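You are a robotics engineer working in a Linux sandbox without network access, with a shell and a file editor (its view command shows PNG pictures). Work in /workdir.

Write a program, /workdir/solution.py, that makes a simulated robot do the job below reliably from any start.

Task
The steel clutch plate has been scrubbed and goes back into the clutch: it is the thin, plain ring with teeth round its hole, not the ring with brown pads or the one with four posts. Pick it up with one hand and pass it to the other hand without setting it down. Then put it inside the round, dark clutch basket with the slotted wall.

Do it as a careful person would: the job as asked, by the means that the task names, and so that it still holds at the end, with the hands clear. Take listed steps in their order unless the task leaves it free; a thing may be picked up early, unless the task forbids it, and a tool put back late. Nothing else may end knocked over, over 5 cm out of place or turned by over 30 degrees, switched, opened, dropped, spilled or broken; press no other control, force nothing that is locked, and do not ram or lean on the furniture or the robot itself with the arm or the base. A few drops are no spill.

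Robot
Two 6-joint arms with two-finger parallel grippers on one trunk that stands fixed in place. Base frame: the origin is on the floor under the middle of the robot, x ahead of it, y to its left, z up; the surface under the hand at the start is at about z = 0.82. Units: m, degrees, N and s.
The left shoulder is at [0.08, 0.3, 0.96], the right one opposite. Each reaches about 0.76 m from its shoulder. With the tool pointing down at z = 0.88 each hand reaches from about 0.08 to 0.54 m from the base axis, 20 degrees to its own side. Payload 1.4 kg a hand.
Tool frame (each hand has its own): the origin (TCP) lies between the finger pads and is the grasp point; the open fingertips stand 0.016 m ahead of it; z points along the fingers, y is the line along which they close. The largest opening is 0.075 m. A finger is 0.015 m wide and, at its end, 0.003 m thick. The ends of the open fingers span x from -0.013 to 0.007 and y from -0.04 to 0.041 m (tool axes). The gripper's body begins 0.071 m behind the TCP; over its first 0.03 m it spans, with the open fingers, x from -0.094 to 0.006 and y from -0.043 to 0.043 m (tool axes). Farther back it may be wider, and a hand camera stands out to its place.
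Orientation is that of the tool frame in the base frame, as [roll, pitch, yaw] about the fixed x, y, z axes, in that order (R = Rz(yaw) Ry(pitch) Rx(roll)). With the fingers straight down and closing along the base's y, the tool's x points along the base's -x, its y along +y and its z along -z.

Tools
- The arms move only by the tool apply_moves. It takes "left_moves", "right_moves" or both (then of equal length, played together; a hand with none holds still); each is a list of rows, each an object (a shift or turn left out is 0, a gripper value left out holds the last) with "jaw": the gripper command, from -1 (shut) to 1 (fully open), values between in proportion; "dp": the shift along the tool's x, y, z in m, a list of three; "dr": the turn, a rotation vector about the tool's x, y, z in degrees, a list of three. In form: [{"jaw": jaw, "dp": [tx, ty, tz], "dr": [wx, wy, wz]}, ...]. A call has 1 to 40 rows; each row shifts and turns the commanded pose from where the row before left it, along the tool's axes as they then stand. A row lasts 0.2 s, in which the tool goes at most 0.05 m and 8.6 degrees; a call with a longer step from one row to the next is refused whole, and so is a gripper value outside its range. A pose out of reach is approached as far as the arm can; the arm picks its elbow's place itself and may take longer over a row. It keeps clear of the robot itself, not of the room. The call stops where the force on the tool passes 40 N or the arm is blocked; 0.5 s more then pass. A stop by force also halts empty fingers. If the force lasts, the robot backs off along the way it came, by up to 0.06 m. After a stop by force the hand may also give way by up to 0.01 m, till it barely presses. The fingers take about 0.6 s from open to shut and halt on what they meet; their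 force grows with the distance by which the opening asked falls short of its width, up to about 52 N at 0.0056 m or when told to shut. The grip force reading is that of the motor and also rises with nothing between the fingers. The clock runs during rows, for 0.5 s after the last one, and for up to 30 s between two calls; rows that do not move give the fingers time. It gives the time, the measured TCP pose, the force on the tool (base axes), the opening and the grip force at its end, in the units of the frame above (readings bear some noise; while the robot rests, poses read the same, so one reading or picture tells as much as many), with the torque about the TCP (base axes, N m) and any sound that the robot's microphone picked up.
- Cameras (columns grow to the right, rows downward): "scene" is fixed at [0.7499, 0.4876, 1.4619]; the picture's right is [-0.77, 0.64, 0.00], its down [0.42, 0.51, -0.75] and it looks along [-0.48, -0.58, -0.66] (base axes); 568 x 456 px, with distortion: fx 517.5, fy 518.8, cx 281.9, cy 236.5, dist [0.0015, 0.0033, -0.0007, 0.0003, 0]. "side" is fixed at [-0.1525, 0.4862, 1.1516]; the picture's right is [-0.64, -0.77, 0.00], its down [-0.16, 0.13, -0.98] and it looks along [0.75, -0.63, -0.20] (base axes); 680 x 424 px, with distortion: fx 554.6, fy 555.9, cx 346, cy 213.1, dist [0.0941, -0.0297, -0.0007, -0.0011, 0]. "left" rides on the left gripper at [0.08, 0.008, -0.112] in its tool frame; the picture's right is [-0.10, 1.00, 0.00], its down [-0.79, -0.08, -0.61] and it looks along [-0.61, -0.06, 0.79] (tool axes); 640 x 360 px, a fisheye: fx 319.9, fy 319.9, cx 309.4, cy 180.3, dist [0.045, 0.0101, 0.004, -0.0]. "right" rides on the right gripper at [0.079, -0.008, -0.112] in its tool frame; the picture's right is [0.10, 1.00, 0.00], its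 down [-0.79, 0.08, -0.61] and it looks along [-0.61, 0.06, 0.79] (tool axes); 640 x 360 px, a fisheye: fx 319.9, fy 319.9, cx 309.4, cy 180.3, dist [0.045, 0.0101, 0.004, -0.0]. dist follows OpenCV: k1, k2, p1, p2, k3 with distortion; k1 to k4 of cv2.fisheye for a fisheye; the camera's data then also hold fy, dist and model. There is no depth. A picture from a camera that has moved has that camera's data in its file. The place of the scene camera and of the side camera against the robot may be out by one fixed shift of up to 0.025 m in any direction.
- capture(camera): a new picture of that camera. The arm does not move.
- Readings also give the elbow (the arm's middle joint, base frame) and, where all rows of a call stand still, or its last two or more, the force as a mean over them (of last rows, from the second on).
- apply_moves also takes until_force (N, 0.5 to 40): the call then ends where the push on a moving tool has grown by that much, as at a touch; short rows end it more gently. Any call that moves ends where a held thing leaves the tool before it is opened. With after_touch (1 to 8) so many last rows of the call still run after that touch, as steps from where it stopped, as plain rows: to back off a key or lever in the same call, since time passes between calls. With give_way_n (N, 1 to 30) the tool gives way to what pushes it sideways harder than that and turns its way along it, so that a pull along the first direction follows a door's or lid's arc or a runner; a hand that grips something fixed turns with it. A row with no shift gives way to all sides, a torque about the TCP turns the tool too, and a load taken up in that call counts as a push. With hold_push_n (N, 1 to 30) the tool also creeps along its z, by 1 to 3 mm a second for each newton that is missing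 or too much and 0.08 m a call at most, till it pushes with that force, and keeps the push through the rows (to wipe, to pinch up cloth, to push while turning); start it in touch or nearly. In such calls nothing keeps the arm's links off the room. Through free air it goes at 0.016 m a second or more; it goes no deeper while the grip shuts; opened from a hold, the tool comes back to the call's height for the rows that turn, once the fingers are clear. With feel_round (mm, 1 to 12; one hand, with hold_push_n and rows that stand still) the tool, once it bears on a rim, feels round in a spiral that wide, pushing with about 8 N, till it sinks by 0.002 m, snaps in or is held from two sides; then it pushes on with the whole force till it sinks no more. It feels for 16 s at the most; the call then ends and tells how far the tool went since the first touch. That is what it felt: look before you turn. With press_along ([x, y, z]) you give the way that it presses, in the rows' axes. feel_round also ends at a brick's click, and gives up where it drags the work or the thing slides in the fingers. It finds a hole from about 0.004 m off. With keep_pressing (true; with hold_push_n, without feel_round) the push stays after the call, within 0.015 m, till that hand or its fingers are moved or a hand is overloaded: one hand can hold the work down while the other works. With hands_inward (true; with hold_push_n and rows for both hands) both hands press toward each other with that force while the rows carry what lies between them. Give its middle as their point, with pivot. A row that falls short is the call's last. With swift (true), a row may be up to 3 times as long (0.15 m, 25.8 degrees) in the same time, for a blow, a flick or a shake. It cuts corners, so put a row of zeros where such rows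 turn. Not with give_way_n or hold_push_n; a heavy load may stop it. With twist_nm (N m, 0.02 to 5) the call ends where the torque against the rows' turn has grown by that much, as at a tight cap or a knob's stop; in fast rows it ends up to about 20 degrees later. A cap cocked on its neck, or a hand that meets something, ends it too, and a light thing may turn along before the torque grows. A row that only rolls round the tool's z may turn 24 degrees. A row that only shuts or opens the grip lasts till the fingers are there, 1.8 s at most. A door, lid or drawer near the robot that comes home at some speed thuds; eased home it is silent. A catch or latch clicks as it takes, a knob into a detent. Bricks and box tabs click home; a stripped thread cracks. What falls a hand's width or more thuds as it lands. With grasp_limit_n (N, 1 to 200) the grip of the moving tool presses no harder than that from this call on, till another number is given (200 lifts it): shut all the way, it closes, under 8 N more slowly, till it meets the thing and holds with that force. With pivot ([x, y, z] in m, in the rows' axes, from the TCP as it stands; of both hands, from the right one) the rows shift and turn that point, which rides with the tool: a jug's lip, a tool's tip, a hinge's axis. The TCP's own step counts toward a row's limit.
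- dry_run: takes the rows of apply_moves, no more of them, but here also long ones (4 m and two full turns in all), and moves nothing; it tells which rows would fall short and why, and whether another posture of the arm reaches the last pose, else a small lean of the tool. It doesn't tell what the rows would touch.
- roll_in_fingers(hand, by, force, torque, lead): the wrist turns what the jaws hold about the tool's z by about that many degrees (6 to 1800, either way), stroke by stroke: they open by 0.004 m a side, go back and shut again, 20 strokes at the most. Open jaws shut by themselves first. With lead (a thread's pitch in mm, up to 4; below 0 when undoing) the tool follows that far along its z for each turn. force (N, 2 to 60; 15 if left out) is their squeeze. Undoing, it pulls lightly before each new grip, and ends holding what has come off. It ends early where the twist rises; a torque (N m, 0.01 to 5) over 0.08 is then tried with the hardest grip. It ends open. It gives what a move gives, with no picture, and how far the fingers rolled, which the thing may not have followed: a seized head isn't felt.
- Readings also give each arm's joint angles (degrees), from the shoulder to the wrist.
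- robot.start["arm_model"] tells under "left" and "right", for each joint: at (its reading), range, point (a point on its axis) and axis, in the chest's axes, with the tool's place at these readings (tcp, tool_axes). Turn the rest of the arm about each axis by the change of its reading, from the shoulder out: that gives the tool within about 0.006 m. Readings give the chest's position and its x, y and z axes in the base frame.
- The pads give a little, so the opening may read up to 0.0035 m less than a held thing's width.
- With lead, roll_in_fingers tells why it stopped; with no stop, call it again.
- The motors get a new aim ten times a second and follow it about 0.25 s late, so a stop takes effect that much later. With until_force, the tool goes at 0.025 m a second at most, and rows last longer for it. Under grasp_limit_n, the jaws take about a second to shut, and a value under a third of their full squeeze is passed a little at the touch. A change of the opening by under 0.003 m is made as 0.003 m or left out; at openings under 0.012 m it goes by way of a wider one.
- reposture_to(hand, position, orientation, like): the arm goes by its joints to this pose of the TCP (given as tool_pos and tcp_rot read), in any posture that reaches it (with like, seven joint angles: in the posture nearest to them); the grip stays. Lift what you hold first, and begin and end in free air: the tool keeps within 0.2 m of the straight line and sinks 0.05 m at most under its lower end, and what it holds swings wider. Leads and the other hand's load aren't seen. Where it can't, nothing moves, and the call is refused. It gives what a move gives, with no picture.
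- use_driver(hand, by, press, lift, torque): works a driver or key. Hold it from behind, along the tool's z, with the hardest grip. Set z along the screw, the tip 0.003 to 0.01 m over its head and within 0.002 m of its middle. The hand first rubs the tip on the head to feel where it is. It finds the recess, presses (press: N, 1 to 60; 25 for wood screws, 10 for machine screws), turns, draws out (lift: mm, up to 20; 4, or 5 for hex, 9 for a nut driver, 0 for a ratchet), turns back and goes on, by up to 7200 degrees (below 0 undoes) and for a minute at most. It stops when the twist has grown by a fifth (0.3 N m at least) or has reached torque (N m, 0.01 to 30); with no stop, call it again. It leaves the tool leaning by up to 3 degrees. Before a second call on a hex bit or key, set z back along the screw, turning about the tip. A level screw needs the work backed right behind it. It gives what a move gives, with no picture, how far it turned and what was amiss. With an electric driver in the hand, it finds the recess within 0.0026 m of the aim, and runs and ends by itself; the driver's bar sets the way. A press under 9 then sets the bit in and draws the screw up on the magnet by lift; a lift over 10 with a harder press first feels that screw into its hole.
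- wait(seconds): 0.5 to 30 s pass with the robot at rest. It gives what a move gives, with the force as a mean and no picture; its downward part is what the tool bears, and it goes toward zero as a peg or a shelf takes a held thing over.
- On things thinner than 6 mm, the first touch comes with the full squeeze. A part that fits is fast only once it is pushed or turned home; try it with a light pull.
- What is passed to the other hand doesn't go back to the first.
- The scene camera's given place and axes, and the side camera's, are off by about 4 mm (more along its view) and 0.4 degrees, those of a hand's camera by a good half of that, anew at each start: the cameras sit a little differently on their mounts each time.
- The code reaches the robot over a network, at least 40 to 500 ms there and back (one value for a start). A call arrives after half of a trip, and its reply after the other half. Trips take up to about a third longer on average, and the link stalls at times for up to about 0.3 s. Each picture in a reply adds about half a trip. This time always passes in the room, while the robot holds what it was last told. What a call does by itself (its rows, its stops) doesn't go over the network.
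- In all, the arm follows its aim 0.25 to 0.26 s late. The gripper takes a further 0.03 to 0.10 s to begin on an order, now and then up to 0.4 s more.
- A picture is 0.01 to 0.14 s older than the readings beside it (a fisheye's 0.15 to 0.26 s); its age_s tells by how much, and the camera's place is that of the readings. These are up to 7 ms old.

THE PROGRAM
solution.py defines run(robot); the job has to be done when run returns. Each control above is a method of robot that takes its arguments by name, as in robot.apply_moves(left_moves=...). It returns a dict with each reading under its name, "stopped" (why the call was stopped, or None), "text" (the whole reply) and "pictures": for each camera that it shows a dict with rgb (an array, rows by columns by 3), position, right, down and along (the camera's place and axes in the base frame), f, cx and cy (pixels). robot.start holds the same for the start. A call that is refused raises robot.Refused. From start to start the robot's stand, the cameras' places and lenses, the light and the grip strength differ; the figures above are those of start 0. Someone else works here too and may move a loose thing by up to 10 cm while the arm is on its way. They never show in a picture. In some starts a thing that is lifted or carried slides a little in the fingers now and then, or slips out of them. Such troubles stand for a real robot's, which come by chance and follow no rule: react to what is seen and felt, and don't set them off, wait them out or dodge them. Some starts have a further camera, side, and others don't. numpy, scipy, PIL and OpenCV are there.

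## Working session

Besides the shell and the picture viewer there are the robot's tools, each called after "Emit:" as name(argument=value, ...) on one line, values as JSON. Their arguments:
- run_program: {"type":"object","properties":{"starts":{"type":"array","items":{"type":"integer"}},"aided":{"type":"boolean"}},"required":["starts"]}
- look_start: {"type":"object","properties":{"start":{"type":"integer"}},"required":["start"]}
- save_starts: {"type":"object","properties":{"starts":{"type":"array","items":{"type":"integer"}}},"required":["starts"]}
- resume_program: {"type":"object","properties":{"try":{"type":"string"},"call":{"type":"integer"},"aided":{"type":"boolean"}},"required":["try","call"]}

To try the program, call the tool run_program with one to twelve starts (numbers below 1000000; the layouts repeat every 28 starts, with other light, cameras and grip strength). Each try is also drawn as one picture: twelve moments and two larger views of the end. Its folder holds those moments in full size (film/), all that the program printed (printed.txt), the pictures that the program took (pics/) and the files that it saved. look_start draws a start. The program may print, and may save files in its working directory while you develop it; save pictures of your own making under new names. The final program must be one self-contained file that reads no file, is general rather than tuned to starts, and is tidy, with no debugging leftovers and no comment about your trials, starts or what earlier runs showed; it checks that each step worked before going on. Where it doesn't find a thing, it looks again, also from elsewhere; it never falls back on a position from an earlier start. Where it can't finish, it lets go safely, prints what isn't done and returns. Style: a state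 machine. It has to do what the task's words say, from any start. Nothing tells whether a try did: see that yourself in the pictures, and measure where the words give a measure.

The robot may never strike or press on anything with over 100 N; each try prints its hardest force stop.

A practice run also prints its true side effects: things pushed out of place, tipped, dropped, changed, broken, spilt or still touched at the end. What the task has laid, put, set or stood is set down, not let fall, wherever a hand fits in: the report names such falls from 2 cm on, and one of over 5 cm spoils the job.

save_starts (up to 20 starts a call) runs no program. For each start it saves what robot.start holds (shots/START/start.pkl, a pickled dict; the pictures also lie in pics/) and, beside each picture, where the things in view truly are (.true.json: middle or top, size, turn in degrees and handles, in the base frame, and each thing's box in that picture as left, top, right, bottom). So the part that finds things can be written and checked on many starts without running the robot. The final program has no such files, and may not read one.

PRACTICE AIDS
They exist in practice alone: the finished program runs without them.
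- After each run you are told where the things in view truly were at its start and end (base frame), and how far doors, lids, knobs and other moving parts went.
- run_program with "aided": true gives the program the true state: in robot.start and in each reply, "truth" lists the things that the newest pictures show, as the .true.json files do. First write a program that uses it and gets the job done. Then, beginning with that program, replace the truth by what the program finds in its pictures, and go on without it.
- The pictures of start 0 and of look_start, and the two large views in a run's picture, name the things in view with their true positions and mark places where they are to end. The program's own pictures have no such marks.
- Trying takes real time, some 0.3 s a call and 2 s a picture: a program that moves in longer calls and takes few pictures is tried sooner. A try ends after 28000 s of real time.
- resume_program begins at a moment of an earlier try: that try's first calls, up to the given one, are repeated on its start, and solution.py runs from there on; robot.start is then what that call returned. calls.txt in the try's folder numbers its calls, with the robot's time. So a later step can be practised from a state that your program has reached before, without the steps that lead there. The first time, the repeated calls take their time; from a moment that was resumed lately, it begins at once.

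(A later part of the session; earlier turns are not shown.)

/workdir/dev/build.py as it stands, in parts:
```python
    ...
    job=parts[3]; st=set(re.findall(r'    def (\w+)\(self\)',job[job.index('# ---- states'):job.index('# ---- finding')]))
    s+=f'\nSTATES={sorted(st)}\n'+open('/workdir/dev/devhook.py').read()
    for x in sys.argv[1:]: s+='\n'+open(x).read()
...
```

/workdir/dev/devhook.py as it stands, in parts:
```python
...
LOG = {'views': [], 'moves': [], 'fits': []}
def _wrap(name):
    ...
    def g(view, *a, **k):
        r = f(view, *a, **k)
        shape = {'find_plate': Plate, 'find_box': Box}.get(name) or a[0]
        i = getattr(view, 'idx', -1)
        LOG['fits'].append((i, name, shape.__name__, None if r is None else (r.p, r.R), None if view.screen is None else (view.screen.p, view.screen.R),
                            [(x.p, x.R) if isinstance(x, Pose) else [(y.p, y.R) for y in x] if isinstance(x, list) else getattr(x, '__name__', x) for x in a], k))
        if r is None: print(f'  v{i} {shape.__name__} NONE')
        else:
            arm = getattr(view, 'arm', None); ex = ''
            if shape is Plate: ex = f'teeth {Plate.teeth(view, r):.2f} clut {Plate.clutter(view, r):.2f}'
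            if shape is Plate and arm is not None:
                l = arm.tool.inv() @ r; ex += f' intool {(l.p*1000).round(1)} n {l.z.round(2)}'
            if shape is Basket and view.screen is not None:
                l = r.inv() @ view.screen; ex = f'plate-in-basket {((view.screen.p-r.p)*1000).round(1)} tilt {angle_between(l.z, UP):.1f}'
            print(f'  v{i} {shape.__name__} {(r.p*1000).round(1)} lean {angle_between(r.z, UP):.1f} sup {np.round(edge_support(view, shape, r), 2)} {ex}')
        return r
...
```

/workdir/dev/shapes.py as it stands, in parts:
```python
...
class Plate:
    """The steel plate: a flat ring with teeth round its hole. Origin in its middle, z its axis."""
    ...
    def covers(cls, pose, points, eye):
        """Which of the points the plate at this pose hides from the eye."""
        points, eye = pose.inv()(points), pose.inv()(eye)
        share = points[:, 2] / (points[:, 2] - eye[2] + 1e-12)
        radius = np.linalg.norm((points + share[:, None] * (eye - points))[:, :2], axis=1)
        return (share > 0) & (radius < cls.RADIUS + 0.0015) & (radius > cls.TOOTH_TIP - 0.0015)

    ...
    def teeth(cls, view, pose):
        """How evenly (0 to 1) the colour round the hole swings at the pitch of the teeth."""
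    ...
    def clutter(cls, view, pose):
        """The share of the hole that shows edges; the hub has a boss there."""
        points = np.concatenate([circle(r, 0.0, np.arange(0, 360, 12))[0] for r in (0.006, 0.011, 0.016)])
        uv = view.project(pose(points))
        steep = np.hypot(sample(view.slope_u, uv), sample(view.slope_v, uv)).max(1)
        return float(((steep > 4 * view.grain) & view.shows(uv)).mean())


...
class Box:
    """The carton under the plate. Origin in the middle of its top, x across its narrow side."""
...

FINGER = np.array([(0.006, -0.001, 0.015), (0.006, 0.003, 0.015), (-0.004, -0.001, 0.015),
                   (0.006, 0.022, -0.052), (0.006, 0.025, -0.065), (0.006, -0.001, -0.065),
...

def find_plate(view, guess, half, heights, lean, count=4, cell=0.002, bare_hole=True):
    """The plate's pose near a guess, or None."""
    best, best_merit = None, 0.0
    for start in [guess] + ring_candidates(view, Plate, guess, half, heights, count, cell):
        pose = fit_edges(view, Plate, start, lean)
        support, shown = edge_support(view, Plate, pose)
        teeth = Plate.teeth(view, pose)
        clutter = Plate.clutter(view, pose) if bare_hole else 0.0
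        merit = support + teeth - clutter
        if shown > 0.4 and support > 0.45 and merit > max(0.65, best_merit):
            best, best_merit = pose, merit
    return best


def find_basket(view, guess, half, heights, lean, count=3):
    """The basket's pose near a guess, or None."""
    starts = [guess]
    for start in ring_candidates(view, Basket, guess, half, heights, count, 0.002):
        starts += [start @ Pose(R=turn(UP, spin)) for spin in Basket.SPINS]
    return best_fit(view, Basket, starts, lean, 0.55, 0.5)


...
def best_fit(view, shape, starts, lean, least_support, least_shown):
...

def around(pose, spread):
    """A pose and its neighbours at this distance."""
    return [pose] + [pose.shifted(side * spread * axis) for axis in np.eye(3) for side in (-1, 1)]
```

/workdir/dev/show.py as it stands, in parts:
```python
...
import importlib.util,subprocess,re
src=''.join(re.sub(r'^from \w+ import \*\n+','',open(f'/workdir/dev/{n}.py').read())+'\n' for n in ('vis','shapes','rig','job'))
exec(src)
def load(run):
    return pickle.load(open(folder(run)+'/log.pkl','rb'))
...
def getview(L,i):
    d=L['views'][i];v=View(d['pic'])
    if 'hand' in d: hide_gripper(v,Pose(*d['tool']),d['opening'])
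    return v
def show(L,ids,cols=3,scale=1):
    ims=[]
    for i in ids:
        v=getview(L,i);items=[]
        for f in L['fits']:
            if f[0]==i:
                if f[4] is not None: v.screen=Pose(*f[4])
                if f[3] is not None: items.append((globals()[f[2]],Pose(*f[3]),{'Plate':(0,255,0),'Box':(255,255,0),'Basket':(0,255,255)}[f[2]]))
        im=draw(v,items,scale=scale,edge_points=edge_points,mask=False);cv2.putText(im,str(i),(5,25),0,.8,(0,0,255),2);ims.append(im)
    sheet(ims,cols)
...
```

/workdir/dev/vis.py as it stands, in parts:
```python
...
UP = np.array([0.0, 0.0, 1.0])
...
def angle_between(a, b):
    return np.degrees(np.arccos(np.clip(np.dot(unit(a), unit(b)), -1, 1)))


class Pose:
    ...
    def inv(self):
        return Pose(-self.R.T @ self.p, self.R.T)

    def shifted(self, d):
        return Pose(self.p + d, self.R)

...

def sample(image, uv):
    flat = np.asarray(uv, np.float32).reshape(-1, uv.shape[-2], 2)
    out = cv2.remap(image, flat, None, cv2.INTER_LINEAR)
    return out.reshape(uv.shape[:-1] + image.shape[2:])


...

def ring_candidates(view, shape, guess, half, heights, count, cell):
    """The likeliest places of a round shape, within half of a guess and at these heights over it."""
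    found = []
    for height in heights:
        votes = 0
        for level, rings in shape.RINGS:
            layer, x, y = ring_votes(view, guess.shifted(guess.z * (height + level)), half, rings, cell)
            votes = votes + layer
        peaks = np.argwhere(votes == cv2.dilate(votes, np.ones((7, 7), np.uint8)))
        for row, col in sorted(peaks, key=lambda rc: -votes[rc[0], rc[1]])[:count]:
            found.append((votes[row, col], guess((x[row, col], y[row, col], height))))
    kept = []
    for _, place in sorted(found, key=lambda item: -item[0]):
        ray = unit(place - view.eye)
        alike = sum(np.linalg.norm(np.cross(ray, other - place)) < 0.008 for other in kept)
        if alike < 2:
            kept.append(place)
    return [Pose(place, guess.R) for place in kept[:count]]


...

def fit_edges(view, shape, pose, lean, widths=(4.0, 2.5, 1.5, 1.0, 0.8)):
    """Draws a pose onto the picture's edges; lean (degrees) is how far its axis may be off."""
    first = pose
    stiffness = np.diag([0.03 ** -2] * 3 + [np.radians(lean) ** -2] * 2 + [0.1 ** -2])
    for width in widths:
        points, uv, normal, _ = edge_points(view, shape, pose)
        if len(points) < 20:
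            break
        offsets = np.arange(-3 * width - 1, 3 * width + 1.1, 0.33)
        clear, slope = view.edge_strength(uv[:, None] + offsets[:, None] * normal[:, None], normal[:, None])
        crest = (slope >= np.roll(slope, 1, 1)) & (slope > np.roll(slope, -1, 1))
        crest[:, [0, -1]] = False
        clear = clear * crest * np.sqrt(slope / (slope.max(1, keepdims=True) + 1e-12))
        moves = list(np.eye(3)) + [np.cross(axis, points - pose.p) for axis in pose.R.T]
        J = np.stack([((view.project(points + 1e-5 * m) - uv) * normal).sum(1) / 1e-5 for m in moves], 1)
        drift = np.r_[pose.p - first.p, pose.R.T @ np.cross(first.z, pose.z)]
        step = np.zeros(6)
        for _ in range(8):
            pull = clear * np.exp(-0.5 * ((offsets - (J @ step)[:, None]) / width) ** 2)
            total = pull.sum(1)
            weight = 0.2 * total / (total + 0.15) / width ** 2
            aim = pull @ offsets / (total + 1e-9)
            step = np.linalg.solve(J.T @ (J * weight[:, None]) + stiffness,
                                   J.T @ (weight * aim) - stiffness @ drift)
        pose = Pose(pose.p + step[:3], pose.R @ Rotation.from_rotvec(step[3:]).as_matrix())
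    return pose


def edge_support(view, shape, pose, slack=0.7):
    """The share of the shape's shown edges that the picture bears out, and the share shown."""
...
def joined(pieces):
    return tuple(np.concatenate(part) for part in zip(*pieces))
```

```bash
cd /workdir; sed -n 1,75p runs/008_start3/trace.txt | cut -c1-190
```

```text
== survey
  v0 Plate NONE
  v0 Basket NONE
#2 t4.1 r n10 [ 384. -231. 1026.] err [ 1.5  0.4 -1.9] 0.2 F[-1.  0. -2.] w0.0751 g0.0
  v1 Basket [ 483.4 -141.1  823.6] lean 3.1 sup [0.67 0.9 ] 
#5 t8.1 r n10 [ 443. -156.  959.] err [-1.1  0.1  1. ] 0.4 F[7. 2. 2.] w0.0751 g0.0
  v2 Basket [ 479.5 -142.5  818.6] lean 3.4 sup [0.69 1.  ] 
== locate_plate
#8 t10.4 l n2 [397. 301. 885.]  F[0. 0. 0.] w0.0751 g0.2 JAW
#9 t13.1 l n10 [ 384.  233. 1027.] err [ 1.7  1.5 -0.4] 0.2 F[ 5. -0.  3.] w0.0751 g0.1
  v3 Plate [524.1 199.4 933. ] lean 0.5 sup [0.81 1.  ] teeth 0.50 clut 0.01 intool [-124.5   -3.6  117.9] n [-0.17 -0.01 -0.99]
#12 t16.4 l n6 [ 448.  214. 1048.] err [-2.8 -1.  -2.9] 0.7 F[-6.  2. -6.] w0.0751 g0.1
  v4 Plate [523.9 199.6 933.6] lean 0.3 sup [0.81 1.  ] teeth 0.65 clut 0.00 intool [-19.6   1.2 137.3] n [-0.43 -0.   -0.9 ]
  v4 Box [523.7 199.9 932.8] lean 1.0 sup [0.85 0.6 ] 
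== pinch
#15 t24.9 l n33 [ 444.  252. 1017.] err [ 1.8  1.1 -0.6] 0.4 F[ 3.  0. -1.] w0.0751 g0.1
  v5 Box [518.5 209.2 925.5] lean 1.1 sup [0.82 0.66] 
  v5 Plate [527.6 200.9 922.8] lean 0.5 sup [0.75 0.76] teeth 0.03 clut 0.06 intool [-31.4  93.4  92.4] n [-0.01 -1.   -0.01]
#18 t33.0 l n32 [427. 164. 958.] err [-1.5  1.7  2.8] 2.4 F[-1.  2.  3.] w0.0751 g0.1
  v6 Box [515.2 197.8 925.7] lean 1.9 sup [0.7  0.64] 
  v6 Plate [529.  235.  919.8] lean 2.9 sup [0.73 0.81] teeth 0.03 clut 0.53 intool [  5.7  34.5 124.8] n [ 0.07 -1.    0.01]
Setback: the left arm cannot reach its next pose.
== regroup
#21 t35.9 r n6 [ 434. -157. 1019.] err [-0.7 -1.4  1.3] 0.4 F[-7. -3. -4.] w0.0751 g0.0
#22 t38.5 r n10 [ 341. -299. 1010.] err [-0.   0.7  1.3] 0.1 F[4. 0. 2.] w0.0751 g0.1
== locate_plate
#23 t39.5 l n2 [427. 164. 958.]  F[-1.  2.  2.] w0.0751 g0.0 JAW
#24 t48.1 l n40 [ 445.  246. 1044.] err [-11.1   0.1   1.9] 2.7 F[-4. -0. -2.] w0.0751 g0.1
  v7 Plate [524.6 205.6 932.5] lean 2.1 sup [0.83 1.  ] teeth 0.62 clut 0.02 intool [-30.6 -30.5 136.1] n [-0.4  -0.05 -0.92]
  v7 Box [524.7 206.2 931.3] lean 2.0 sup [0.86 0.8 ] 
== pinch
#27 t56.5 l n32 [ 444.  254. 1016.] err [ 1.  -0.1 -0.3] 0.2 F[0. 1. 1.] w0.0751 g0.0
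  v8 Box [518. 210. 925.] lean 1.4 sup [0.82 0.67] 
  v8 Plate [528.6 200.4 921.7] lean 0.6 sup [0.72 0.76] teeth 0.13 clut 0.06 intool [-31.8  94.2  95.1] n [-0.01 -1.   -0.01]
Setback: the left arm cannot reach its next pose.
== regroup
#30 t59.4 r n6 [ 329. -300. 1067.] err [-1.1  0.1 -1.2] 0.4 F[-4.  1. -5.] w0.0751 g0.1
#31 t61.2 l n6 [ 406.  301. 1020.] err [0.3 0.4 1.4] 0.4 F[ 3. -0. -1.] w0.0751 g0.1
#32 t62.8 r n5 [ 342. -300. 1011.] err [1.3 0.  1.6] 0.5 F[4. 0. 3.] w0.0751 g0.1
== locate_plate
#33 t63.8 l n2 [ 406.  301. 1020.]  F[ 3.  0. -1.] w0.0751 g0.0 JAW
#34 t71.6 l n36 [ 471.  214. 1046.] err [ 0.9 -0.4 -1.1] 0.3 F[ 1.  0. -0.] w0.0751 g0.0
  v9 Plate [519.4 202.8 931.7] lean 2.6 sup [0.81 1.  ] teeth 0.65 clut 0.00 intool [-12.2  -1.4 124.2] n [-0.34 -0.03 -0.94]
  v9 Box [519.8 202.9 930.1] lean 1.7 sup [0.87 0.61] 
== pinch
#37 t80.1 l n33 [ 442.  252. 1018.] err [-0.5  1.   0.7] 0.7 F[ 3. -1. -0.] w0.0751 g0.1
  v10 Box [518.6 208.9 925.6] lean 1.2 sup [0.82 0.66] 
  v10 Plate [526.9 201.  923.3] lean 0.6 sup [0.75 0.76] teeth 0.06 clut 0.06 intool [-33.4  95.6  93. ] n [-0.02 -1.   -0.  ]
#40 t88.5 l n32 [426. 164. 952.] err [-2.4  0.3 -3.1] 0.2 F[-0. -0. -4.] w0.0751 g0.1
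  v11 Box [524.2 225.3 917.5] lean 5.5 sup [0.67 0.57] 
  v11 Plate [575.  247.7 910.9] lean 6.2 sup [0.9  0.61] teeth 0.09 clut 1.00 intool [ 26.2  34.7 170.6] n [-0.02 -1.    0.07]
#43 t92.9 l n14 [451. 225. 944.] err [ 1.4 -0.2  6.6] 1.2 F[-0. -2.  0.] w0.0751 g0.1
#44 t95.3 l n9 [476. 247. 922.] err [-1.3  1.  -4.1] 0.9 F[-2.  0.  3.] w0.0751 g0.1
#45 t96.3 l n2 [477. 245. 924.] err [-0.4 -0.6 -1.8] 0.2 F[-2.  2. -0.] w0.0751 g0.2
#46 t98.3 l n4 [477. 246. 924.]  F[-0.  1.  0.] w0.0 g41.4 JAW
#47 t99.9 l n2 [478. 246. 927.]  F[-1. -0.  2.] w0.0749 g0.1 JAW
Setback: the fingers did not close on the plate.
== regroup
#48 t101.7 r n6 [ 331. -300. 1068.] err [1.2 0.5 0.3] 0.3 F[-4.  2. -6.] w0.0751 g0.1
#49 t103.5 l n6 [430. 210. 925.] err [ 0.7  0.2 -0.6] 0.5 F[ 3. -0. -3.] w0.0749 g0.2
#50 t105.1 r n5 [ 340. -300. 1012.] err [-0.4 -0.1  3.1] 0.6 F[ 3. -2.  3.] w0.0751 g0.2
== locate_plate
#51 t106.1 l n2 [430. 210. 925.]  F[ 2. -0. -3.] w0.0749 g0.1 JAW
#53 t115.7 l n41 [ 494.  258. 1049.] err [-8.6  0.3  5.3] 1.1 F[-5.  1. -3.] w0.0749 g0.0
  v12 Plate [527.3 213.4 928.3] lean 6.0 sup [0.74 0.82] teeth 0.47 clut 0.00 intool [ 18.8 -41.2 125.2] n [-0.4  -0.1  -0.91]
  v12 Box [527.6 214.1 927.4] lean 5.8 sup [0.83 0.43] 
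== pinch
#56 t123.5 l n29 [ 434.  245. 1023.] err [0.7 0.4 2.7] 0.7 F[-2. -1.  1.] w0.0749 g0.0
  v13 Box [519.4 206.3 925.7] lean 0.9 sup [0.86 0.65] 
  v13 Plate [519.9 206.  926.8] lean 1.4 sup [0.83 0.81] teeth 0.21 clut 0.09 intool [-24.4  93.   93.7] n [-0.   -1.   -0.01]
#59 t126.3 l n6 [440. 255. 954.] err [-0.5 -0.  -4.1] 0.5 F[-2. -1.  2.] w0.0749 g0.1
  v14 Box [520.8 205.7 925.9] lean 0.3 sup [0.77 0.64] 
  v14 Plate [533.9 202.1 925.5] lean 0.4 sup [0.69 1.  ] teeth 0.01 clut 0.96 intool [-38.   28.  100.5] n [ 0.   -1.    0.01]
#62 t129.2 l n6 [451. 241. 939.] err [-0.8 -0.4  2.3] 0.2 F[-2.  0.  3.] w0.0749 g0.1
#63 t131.7 l n9 [473. 214. 925.] err [-0.2 -0.7  0.3] 0.3 F[-2.  0.  3.] w0.0749 g0.0
```

```bash
cd /workdir; sed -n '/== take/,$p' runs/008_start1/trace.txt | cut -c1-170
```

```text
== take
#25 t55.8 r n2 [ 480. -173.  947.]  F[4. 2. 0.] w0.0541 g0.1 JAW
#26 t58.7 r n10 [ 390.  -52. 1034.] err [0.8 0.3 0.4] 0.2 F[2. 0. 0.] w0.0541 g0.2
  v6 Plate [421.7  16.3 957.8] lean 24.2 sup [0.84 0.93] teeth 0.94 clut 0.13 intool [-11.7  32.7 101.8] n [-0.1   0.03 -0.99]
#29 t62.6 r n6 [422. -32. 981.] err [-2.4 -1.5 -1.1] 0.2 F[-5. -4. -2.] w0.0541 g0.1
  v7 Plate [425.7  17.6 959.7] lean 24.3 sup [0.8  0.85] teeth 0.83 clut 0.07 intool [-10.8  39.7  34.8] n [ 0.  0. -1.]
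#32 t66.6 r n7 [439. -19. 962.] err [2.6 1.7 3.1] 0.4 F[0. 0. 1.] w0.0541 g0.0
  v8 Plate [425.9  19.6 960.2] lean 24.7 sup [0.79 0.84] teeth 0.63 clut 0.00 intool [-0.3 39.8  8.7] n [ 0.  0. -1.]
#35 t70.4 r n4 [439. -16. 961.]  F[-1. -0.  0.] w0.0296 g50.8 JAW
== hand_over
#36 t72.1 l n3 [415.  71. 990.]  F[-0. -0.  1.] w0.0302 g0.0 JAW
#37 t74.0 l n5 [ 384.  115. 1002.] err [-1.5 -1.8  6.5] 1.6 F[ 3. -0. -2.] w0.0302 g0.1
#38 t79.7 l n24 [ 340.  299. 1009.] err [-0.6 -1.1 -0.2] 0.3 F[-1. -0. -2.] w0.0302 g0.1
== locate_basket
#39 t82.2 r n8 [454. -86. 947.] err [-0.9 -3.1 -1.5] 0.6 F[-7. -3.  0.] w0.0294 g50.6
  v9 Basket [ 525.6 -161.1  816.9] lean 3.4 sup [0.64 0.99] plate-in-basket [-82.1 109.5 122. ] tilt 12.7
== lower
#42 t91.2 r n29 [ 556. -157.  931.] err [-1.2 -0.9 -5.2] 0.9 F[ 6.  4. -1.] w0.0294 g50.8
  v10 Plate [ 527.  -159.   905.5] lean 26.4 sup [0.9  0.76] teeth 0.66 clut 0.31 intool [ 1.3 37.4 10.1] n [-0. -0. -1.]
  v10 Basket [ 534.5 -156.8  821.3] lean 0.6 sup [0.72 0.38] plate-in-basket [-7.6 -2.2 84.2] tilt 26.6
#45 t94.7 r n3 [ 557. -152.  928.] err [-1.7  1.3 -0. ] 0.3 F[-3. -3.  0.] w0.0294 g51.4
#46 t96.0 r n2 [ 558. -155.  928.] err [-0.9 -1.1  0.1] 0.1 F[-2. -1. -1.] w0.0294 g51.0
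  v11 Plate [ 530.  -157.2  903.1] lean 29.2 sup [0.88 0.74] teeth 0.82 clut 0.32 intool [ 1.5 36.5  8.6] n [-0.01  0.02 -1.  ]
  v11 Basket [ 535.2 -155.3  820.8] lean 0.2 sup [0.65 0.44] plate-in-basket [-5.1 -1.8 82.3] tilt 28.9
#49 t100.2 r n7 [ 562. -152.  902.] err [2.6 1.2 4.9] 0.5 F[-1. -1.  0.] w0.0294 g51.5
#50 t101.7 r n3 [ 560. -153.  896.] err [ 0.7  0.5 -1.3] 0.3 F[-4. -2. -1.] w0.0294 g51.1
  v12 Plate [ 531.2 -155.4  871.5] lean 28.0 sup [0.91 0.74] teeth 0.88 clut 0.31 intool [ 1.8 36.7  8.6] n [-0.    0.03 -1.  ]
  v12 Basket [ 534.4 -155.2  820.6] lean 0.3 sup [0.69 0.55] plate-in-basket [-3.1 -0.2 50.9] tilt 28.2
#53 t105.5 r n5 [ 560. -153.  880.] err [-0.3 -0.9  1.4] 0.5 F[-2. -1.  0.] w0.0294 g50.8
  v13 Plate [ 531.1 -155.3  855.1] lean 25.9 sup [0.82 0.75] teeth 0.87 clut 0.26 intool [ 1.1 36.7 10.3] n [-0.02  0.   -1.  ]
  v13 Basket [ 534.8 -155.1  821.1] lean 0.4 sup [0.68 0.63] plate-in-basket [-3.6 -0.1 34. ] tilt 25.9
#56 t109.3 r n5 [ 562. -154.  872.] err [ 0.7 -0.5  0.1] 0.6 F[-6. -3.  0.] w0.0294 g50.9
  v14 Plate [ 528.3 -160.8  852.7] lean 28.3 sup [0.7  0.76] teeth 0.38 clut 0.36 intool [ 5.6 38.5  5.4] n [-0.01  0.1  -0.99]
  v14 Basket [ 534.7 -155.8  820.9] lean 0.1 sup [0.7  0.67] plate-in-basket [-6.5 -4.9 31.7] tilt 28.2
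#59 t114.5 r n12 [ 568. -151.  857.] err [ 0.6 -2.1  3. ] 0.5 F[ 6.  3. -1.] w0.0294 g50.9
  v15 Plate [ 533.6 -154.1  841. ] lean 12.8 sup [0.87 0.74] teeth 0.78 clut 0.34 intool [ 1.9 36.6  8.6] n [-0.01  0.02 -1.  ]
  v15 Basket [ 535.6 -155.   822.4] lean 0.1 sup [0.79 0.71] plate-in-basket [-2.   1.  18.6] tilt 12.7
== release
#62 t118.1 r n4 [ 568. -151.  856.]  F[0. 0. 0.] w0.0354 g0.0 JAW
#63 t121.0 r n10 [ 566. -149.  902.] err [3.4 0.1 0.3] 0.5 F[ 1.  0. -0.] w0.0354 g0.0
== verify
#64 t122.9 r n2 [ 566. -149.  902.]  F[ 1.  0. -1.] w0.0749 g0.1 JAW
#65 t128.1 r n19 [ 474. -173.  947.] err [-5.  -0.4 -2.6] 0.2 F[5. 2. 1.] w0.0749 g0.1
  v16 Basket [ 531.6 -153.7  817.5] lean 0.8 sup [0.74 1.  ] 
  v16 teeth-in-basket (0.85, -3, 2)
Done: the plate was passed from hand to hand and lies flat in the basket.
```

```bash
cd /workdir; python3 dev/show.py 8:3 5,6,11,14 2 1.2; cp /tmp/a.png /tmp/b.png; python3 dev/show.py 8:1 13,14 2 1.2; python3 -c "
import cv2,numpy as np
cv2.imwrite('/tmp/a.png',np.vstack([cv2.imread('/tmp/b.png'),cv2.imread('/tmp/a.png')]))"
```

```text
(no output)
```

View /tmp/a.png

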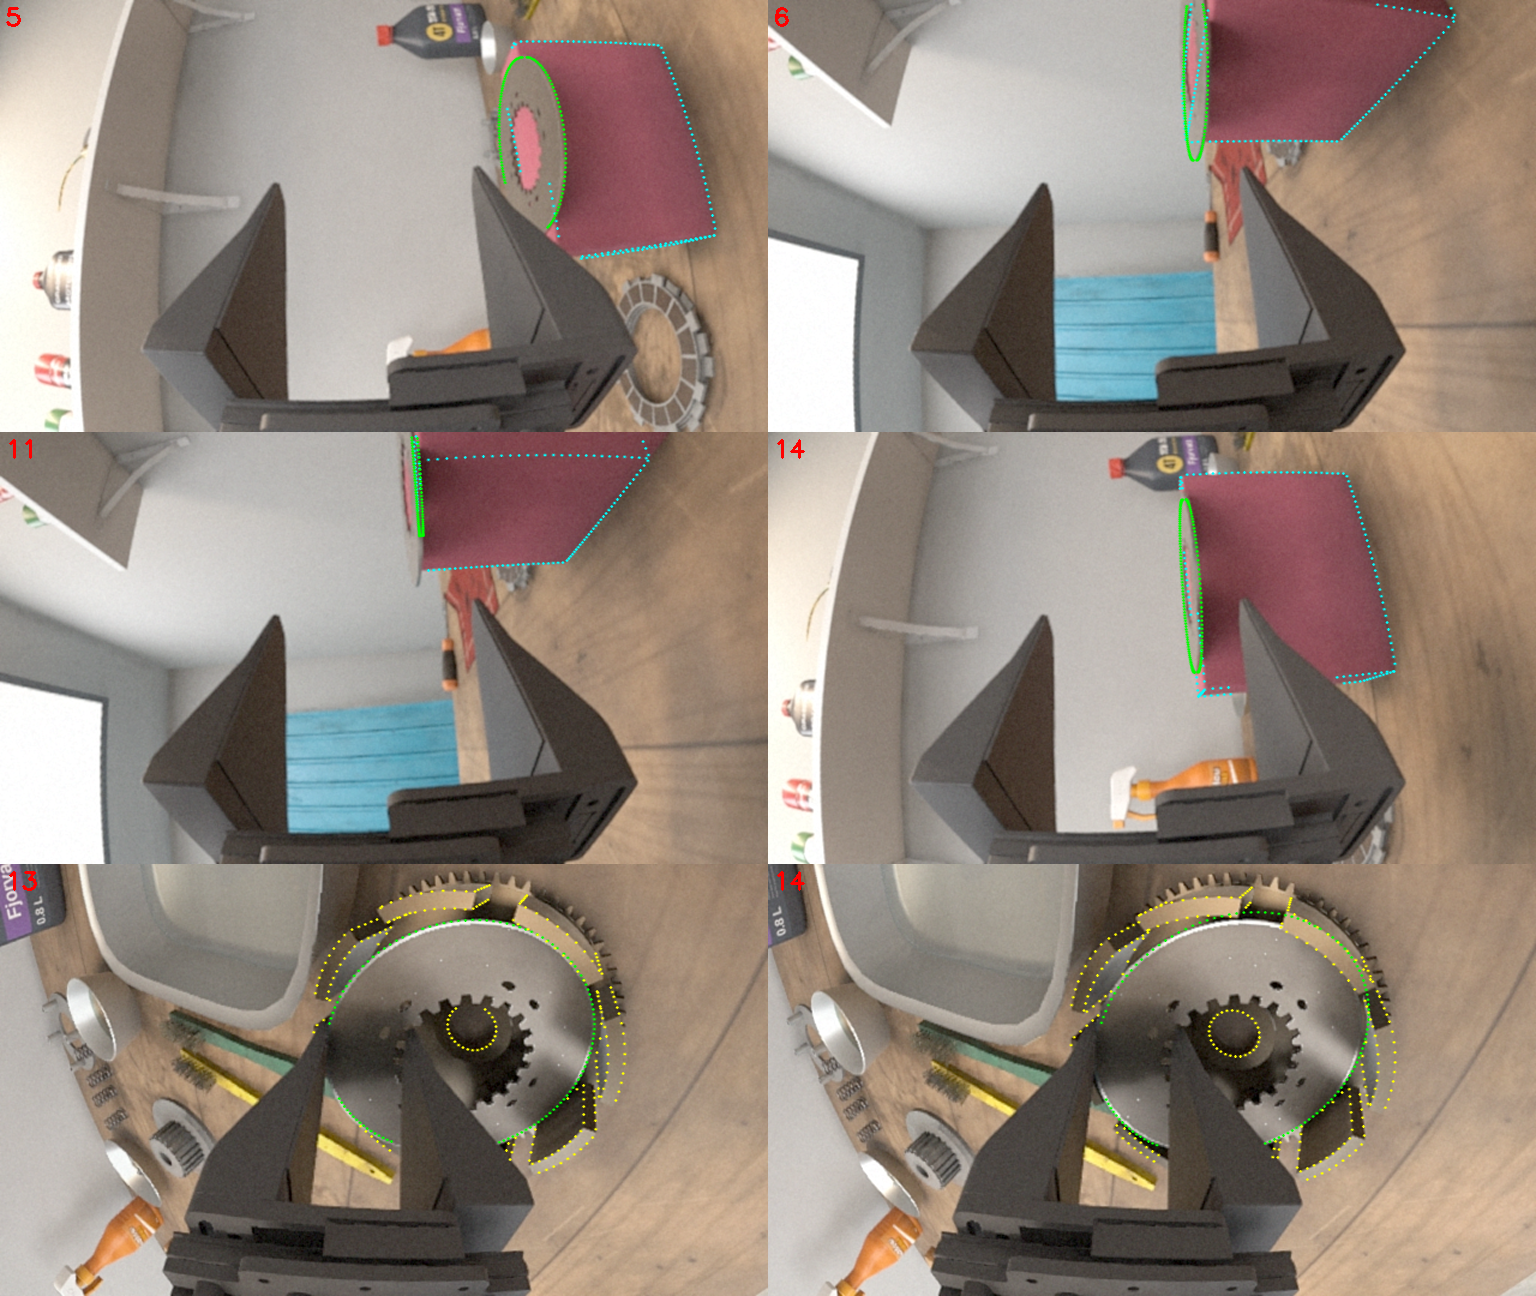

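```bash
cd /workdir/dev; python3 - <<'E'
s=open('shapes.py').read()
s=s.replace('''FINGER = np.array(''','''class Stack:
    """The carton with the plate on it, as one shape with the carton's origin."""

    def __init__(self, box, plate):
        self.plate = box.inv() @ plate

    def edges(self, eye):
        points, tangents = Box.edges(eye)
        seen = ~Plate.covers(self.plate, points, eye)
        ring, run = Plate.edges(self.plate.inv()(eye))
        return joined([(points[seen], tangents[seen]), (self.plate(ring[::2]), run[::2] @ self.plate.R.T)])


FINGER = np.array(''')
old=s[s.index("def find_plate("):s.index("def find_basket(")]
new='''def find_plate(view, guess, half, heights, lean, count=4, bare_hole=True):
    """The plate's pose near a guess, or None."""
    fits = [fit_edges(view, Plate, guess, lean, NARROW)]
    fits += [fit_edges(view, Plate, start, lean)
             for start in [guess] + ring_candidates(view, Plate, guess, half, heights, count)]
    best, best_merit = None, 0.65
    for pose in fits:
        support, shown = edge_support(view, Plate, pose)
        merit = support + Plate.teeth(view, pose) - (Plate.clutter(view, pose) if bare_hole else 0.0)
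        if shown > 0.4 and support > 0.45 and merit > best_merit:
            best, best_merit = pose, merit
    return best


'''
s=s.replace(old,new)
s=s.replace("ring_candidates(view, Basket, guess, half, heights, count, 0.002)","ring_candidates(view, Basket, guess, half, heights, count)")
old=s[s.index("def around("):]
new='''def find_again(view, shape, pose, spread, lean, least_support, least_shown):
    """The pose of a shape that is known to within spread, or None."""
    steps = np.linspace(-spread, spread, 2 * round(spread / 0.006) + 1)
    starts = [pose.shifted((x, y, z)) for x in steps for y in steps for z in steps]
    starts.sort(key=lambda start: -edge_support(view, shape, start, 3.0)[0])
    return best_fit(view, shape, [pose] + starts[:6], lean, least_support, least_shown)
'''
s=s.replace(old,new)
open('shapes.py','w').write(s)
s=open('vis.py').read()
s=s.replace("def ring_candidates(view, shape, guess, half, heights, count, cell):","def ring_candidates(view, shape, guess, half, heights, count, cell=0.002):")
s=s.replace("widths=(4.0, 2.5, 1.5, 1.0, 0.8)):","widths=WIDE):")
s=s.replace('''def sample(image, uv):''','''WIDE, NARROW = (4.0, 2.5, 1.5, 1.0, 0.8), (1.2, 1.0, 0.8)


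def sample(image, uv):''')
open('vis.py','w').write(s)
s=open('devhook.py').read()
s=s.replace("        i = getattr(view, 'idx', -1)\n","        i = getattr(view, 'idx', -1)\n        if isinstance(shape, Stack): shape.__name__ = 'Stack'; LOG['stack'] = (shape.plate.p, shape.plate.R)\n")
open('devhook.py','w').write(s)
s=open('show.py').read()
s=s.replace("items.append((globals()[f[2]],Pose(*f[3]),{","items.append((Stack(Pose(),Pose(*L['stack'])) if f[2]=='Stack' else globals()[f[2]],Pose(*f[3]),{'Stack':(255,255,0),")
open('show.py','w').write(s)
E
cat > /tmp/t.py <<'E'
import sys; sys.path.insert(0,'/workdir/dev')
from show import *
for run in ('5','8:0','8:1','8:2','8:3'):
    L=load(run);F=L['fits'];st=Stack(Pose(),Pose((0,0,.001)))
    for f in F:
        if f[2]=='Box' and len(f[5][1])==7:
            v=getview(L,f[0]);t=time.time();prior=Pose(*f[5][1][0])
            r=find_again(v,st,prior,.018,5,.3,.2)
            print(run,f[0],(prior.p*1000).round(1),(f[3][0]*1000).round(1),(r.p*1000).round(1),'lean',round(angle_between(r.z,UP),1),np.round(edge_support(v,st,r),2),round(time.time()-t,1))
L=load('8:1')
for f in L['fits']:
    if f[2]=='Plate' and f[0]>=10:
        v=getview(L,f[0]);a=f[5];t=time.time()
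        r=find_plate(v,Pose(*a[0]),*a[1:],**f[6]);l=Pose(*L['views'][f[0]]['tool']).inv()@r
        print(f[0],(l.p*1000).round(1),l.z,edge_support(v,Plate,r),Plate.teeth(v,r),round(time.time()-t,1))
E
python3 /tmp/t.py
```

```text
5 3 [524.1 187.  927.9] [517.6 203.4 937.6] [518.3 202.7 937.9] lean 3.0 [0.88 0.77] 0.2
5 4 [514.6 200.4 936.6] [515.3 200.5 935.2] [516.2 200.1 935.2] lean 0.9 [0.81 0.87] 0.2
8:0 3 [523.6 186.8 928.7] [517.8 202.8 937.9] [518.2 202.2 938.1] lean 3.0 [0.89 0.72] 0.2
8:0 4 [515.2 199.6 936.8] [514.6 200.6 935.1] [516.2 200.2 935.1] lean 0.8 [0.81 0.87] 0.2
8:1 4 [573.2 194.5 927.9] [567.5 200.5 937.6] [565.9 199.  940.2] lean 0.9 [0.81 0.75] 0.2
8:1 5 [568.7 200.5 938.9] [566.3 199.6 940.2] [566.  199.4 940.3] lean 1.2 [0.75 0.68] 0.2
8:2 3 [519.3 248.  921. ] [536.9 246.  919.2] [537.7 245.9 919.1] lean 0.9 [0.86 0.81] 0.2
8:2 4 [535.2 247.  916.6] [535.8 247.4 918.3] [537.1 247.3 918.4] lean 0.6 [0.79 0.93] 0.2
8:3 5 [521.8 200.3 931.5] [518.5 209.2 925.5] [520.5 205.8 925.4] lean 0.9 [0.8  0.82] 0.2
8:3 6 [517.5 210.7 924. ] [515.2 197.8 925.7] [514.9 198.8 925.5] lean 2.0 [0.78 0.62] 0.2
8:3 8 [521.8 203.3 930.3] [518. 210. 925.] [520.4 206.  924.8] lean 1.2 [0.8  0.82] 0.2
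8:3 10 [521.2 199.8 931.1] [518.6 208.9 925.6] [520.4 205.7 925.6] lean 0.8 [0.78 0.82] 0.2
8:3 11 [517.7 210.7 924.1] [524.2 225.3 917.5] [517.1 203.4 924.8] lean 2.8 [0.8  0.55] 0.2
8:3 13 [521.9 203.3 930.4] [519.4 206.3 925.7] [519.9 206.1 925.7] lean 1.2 [0.87 0.86] 0.2
8:3 14 [520.1 205.  926.8] [520.8 205.7 925.9] [522.  205.5 925.8] lean 0.7 [0.71 0.86] 0.2
10 [ 1.6 36.9  8.6] [-0.0024  0.0205 -0.9998] (0.8974381935060245, 0.75) 0.7943424082263822 0.1
11 [ 1.5 36.5  8.6] [-0.0066  0.0207 -0.9998] (0.8755006350535288, 0.7430555555555556) 0.824581820532569 0.1
12 [ 1.8 36.7  8.6] [-0.0041  0.0263 -0.9996] (0.9135616939719202, 0.7430555555555556) 0.8781413832979642 0.1
13 [ 1.1 36.7 10.3] [-0.0151  0.0002 -0.9999] (0.8220507449121848, 0.75) 0.8661693444981996 0.1
14 [ 1.8 36.7  8.7] [-0.0048  0.0251 -0.9997] (0.6974562204584096, 0.7430555555555556) 0.8958002886106428 0.1
15 [ 1.9 36.5  8.3] [-0.0205  0.0238 -0.9995] (0.8682865561912851, 0.7430555555555556) 0.8103374041551938 0.1
```

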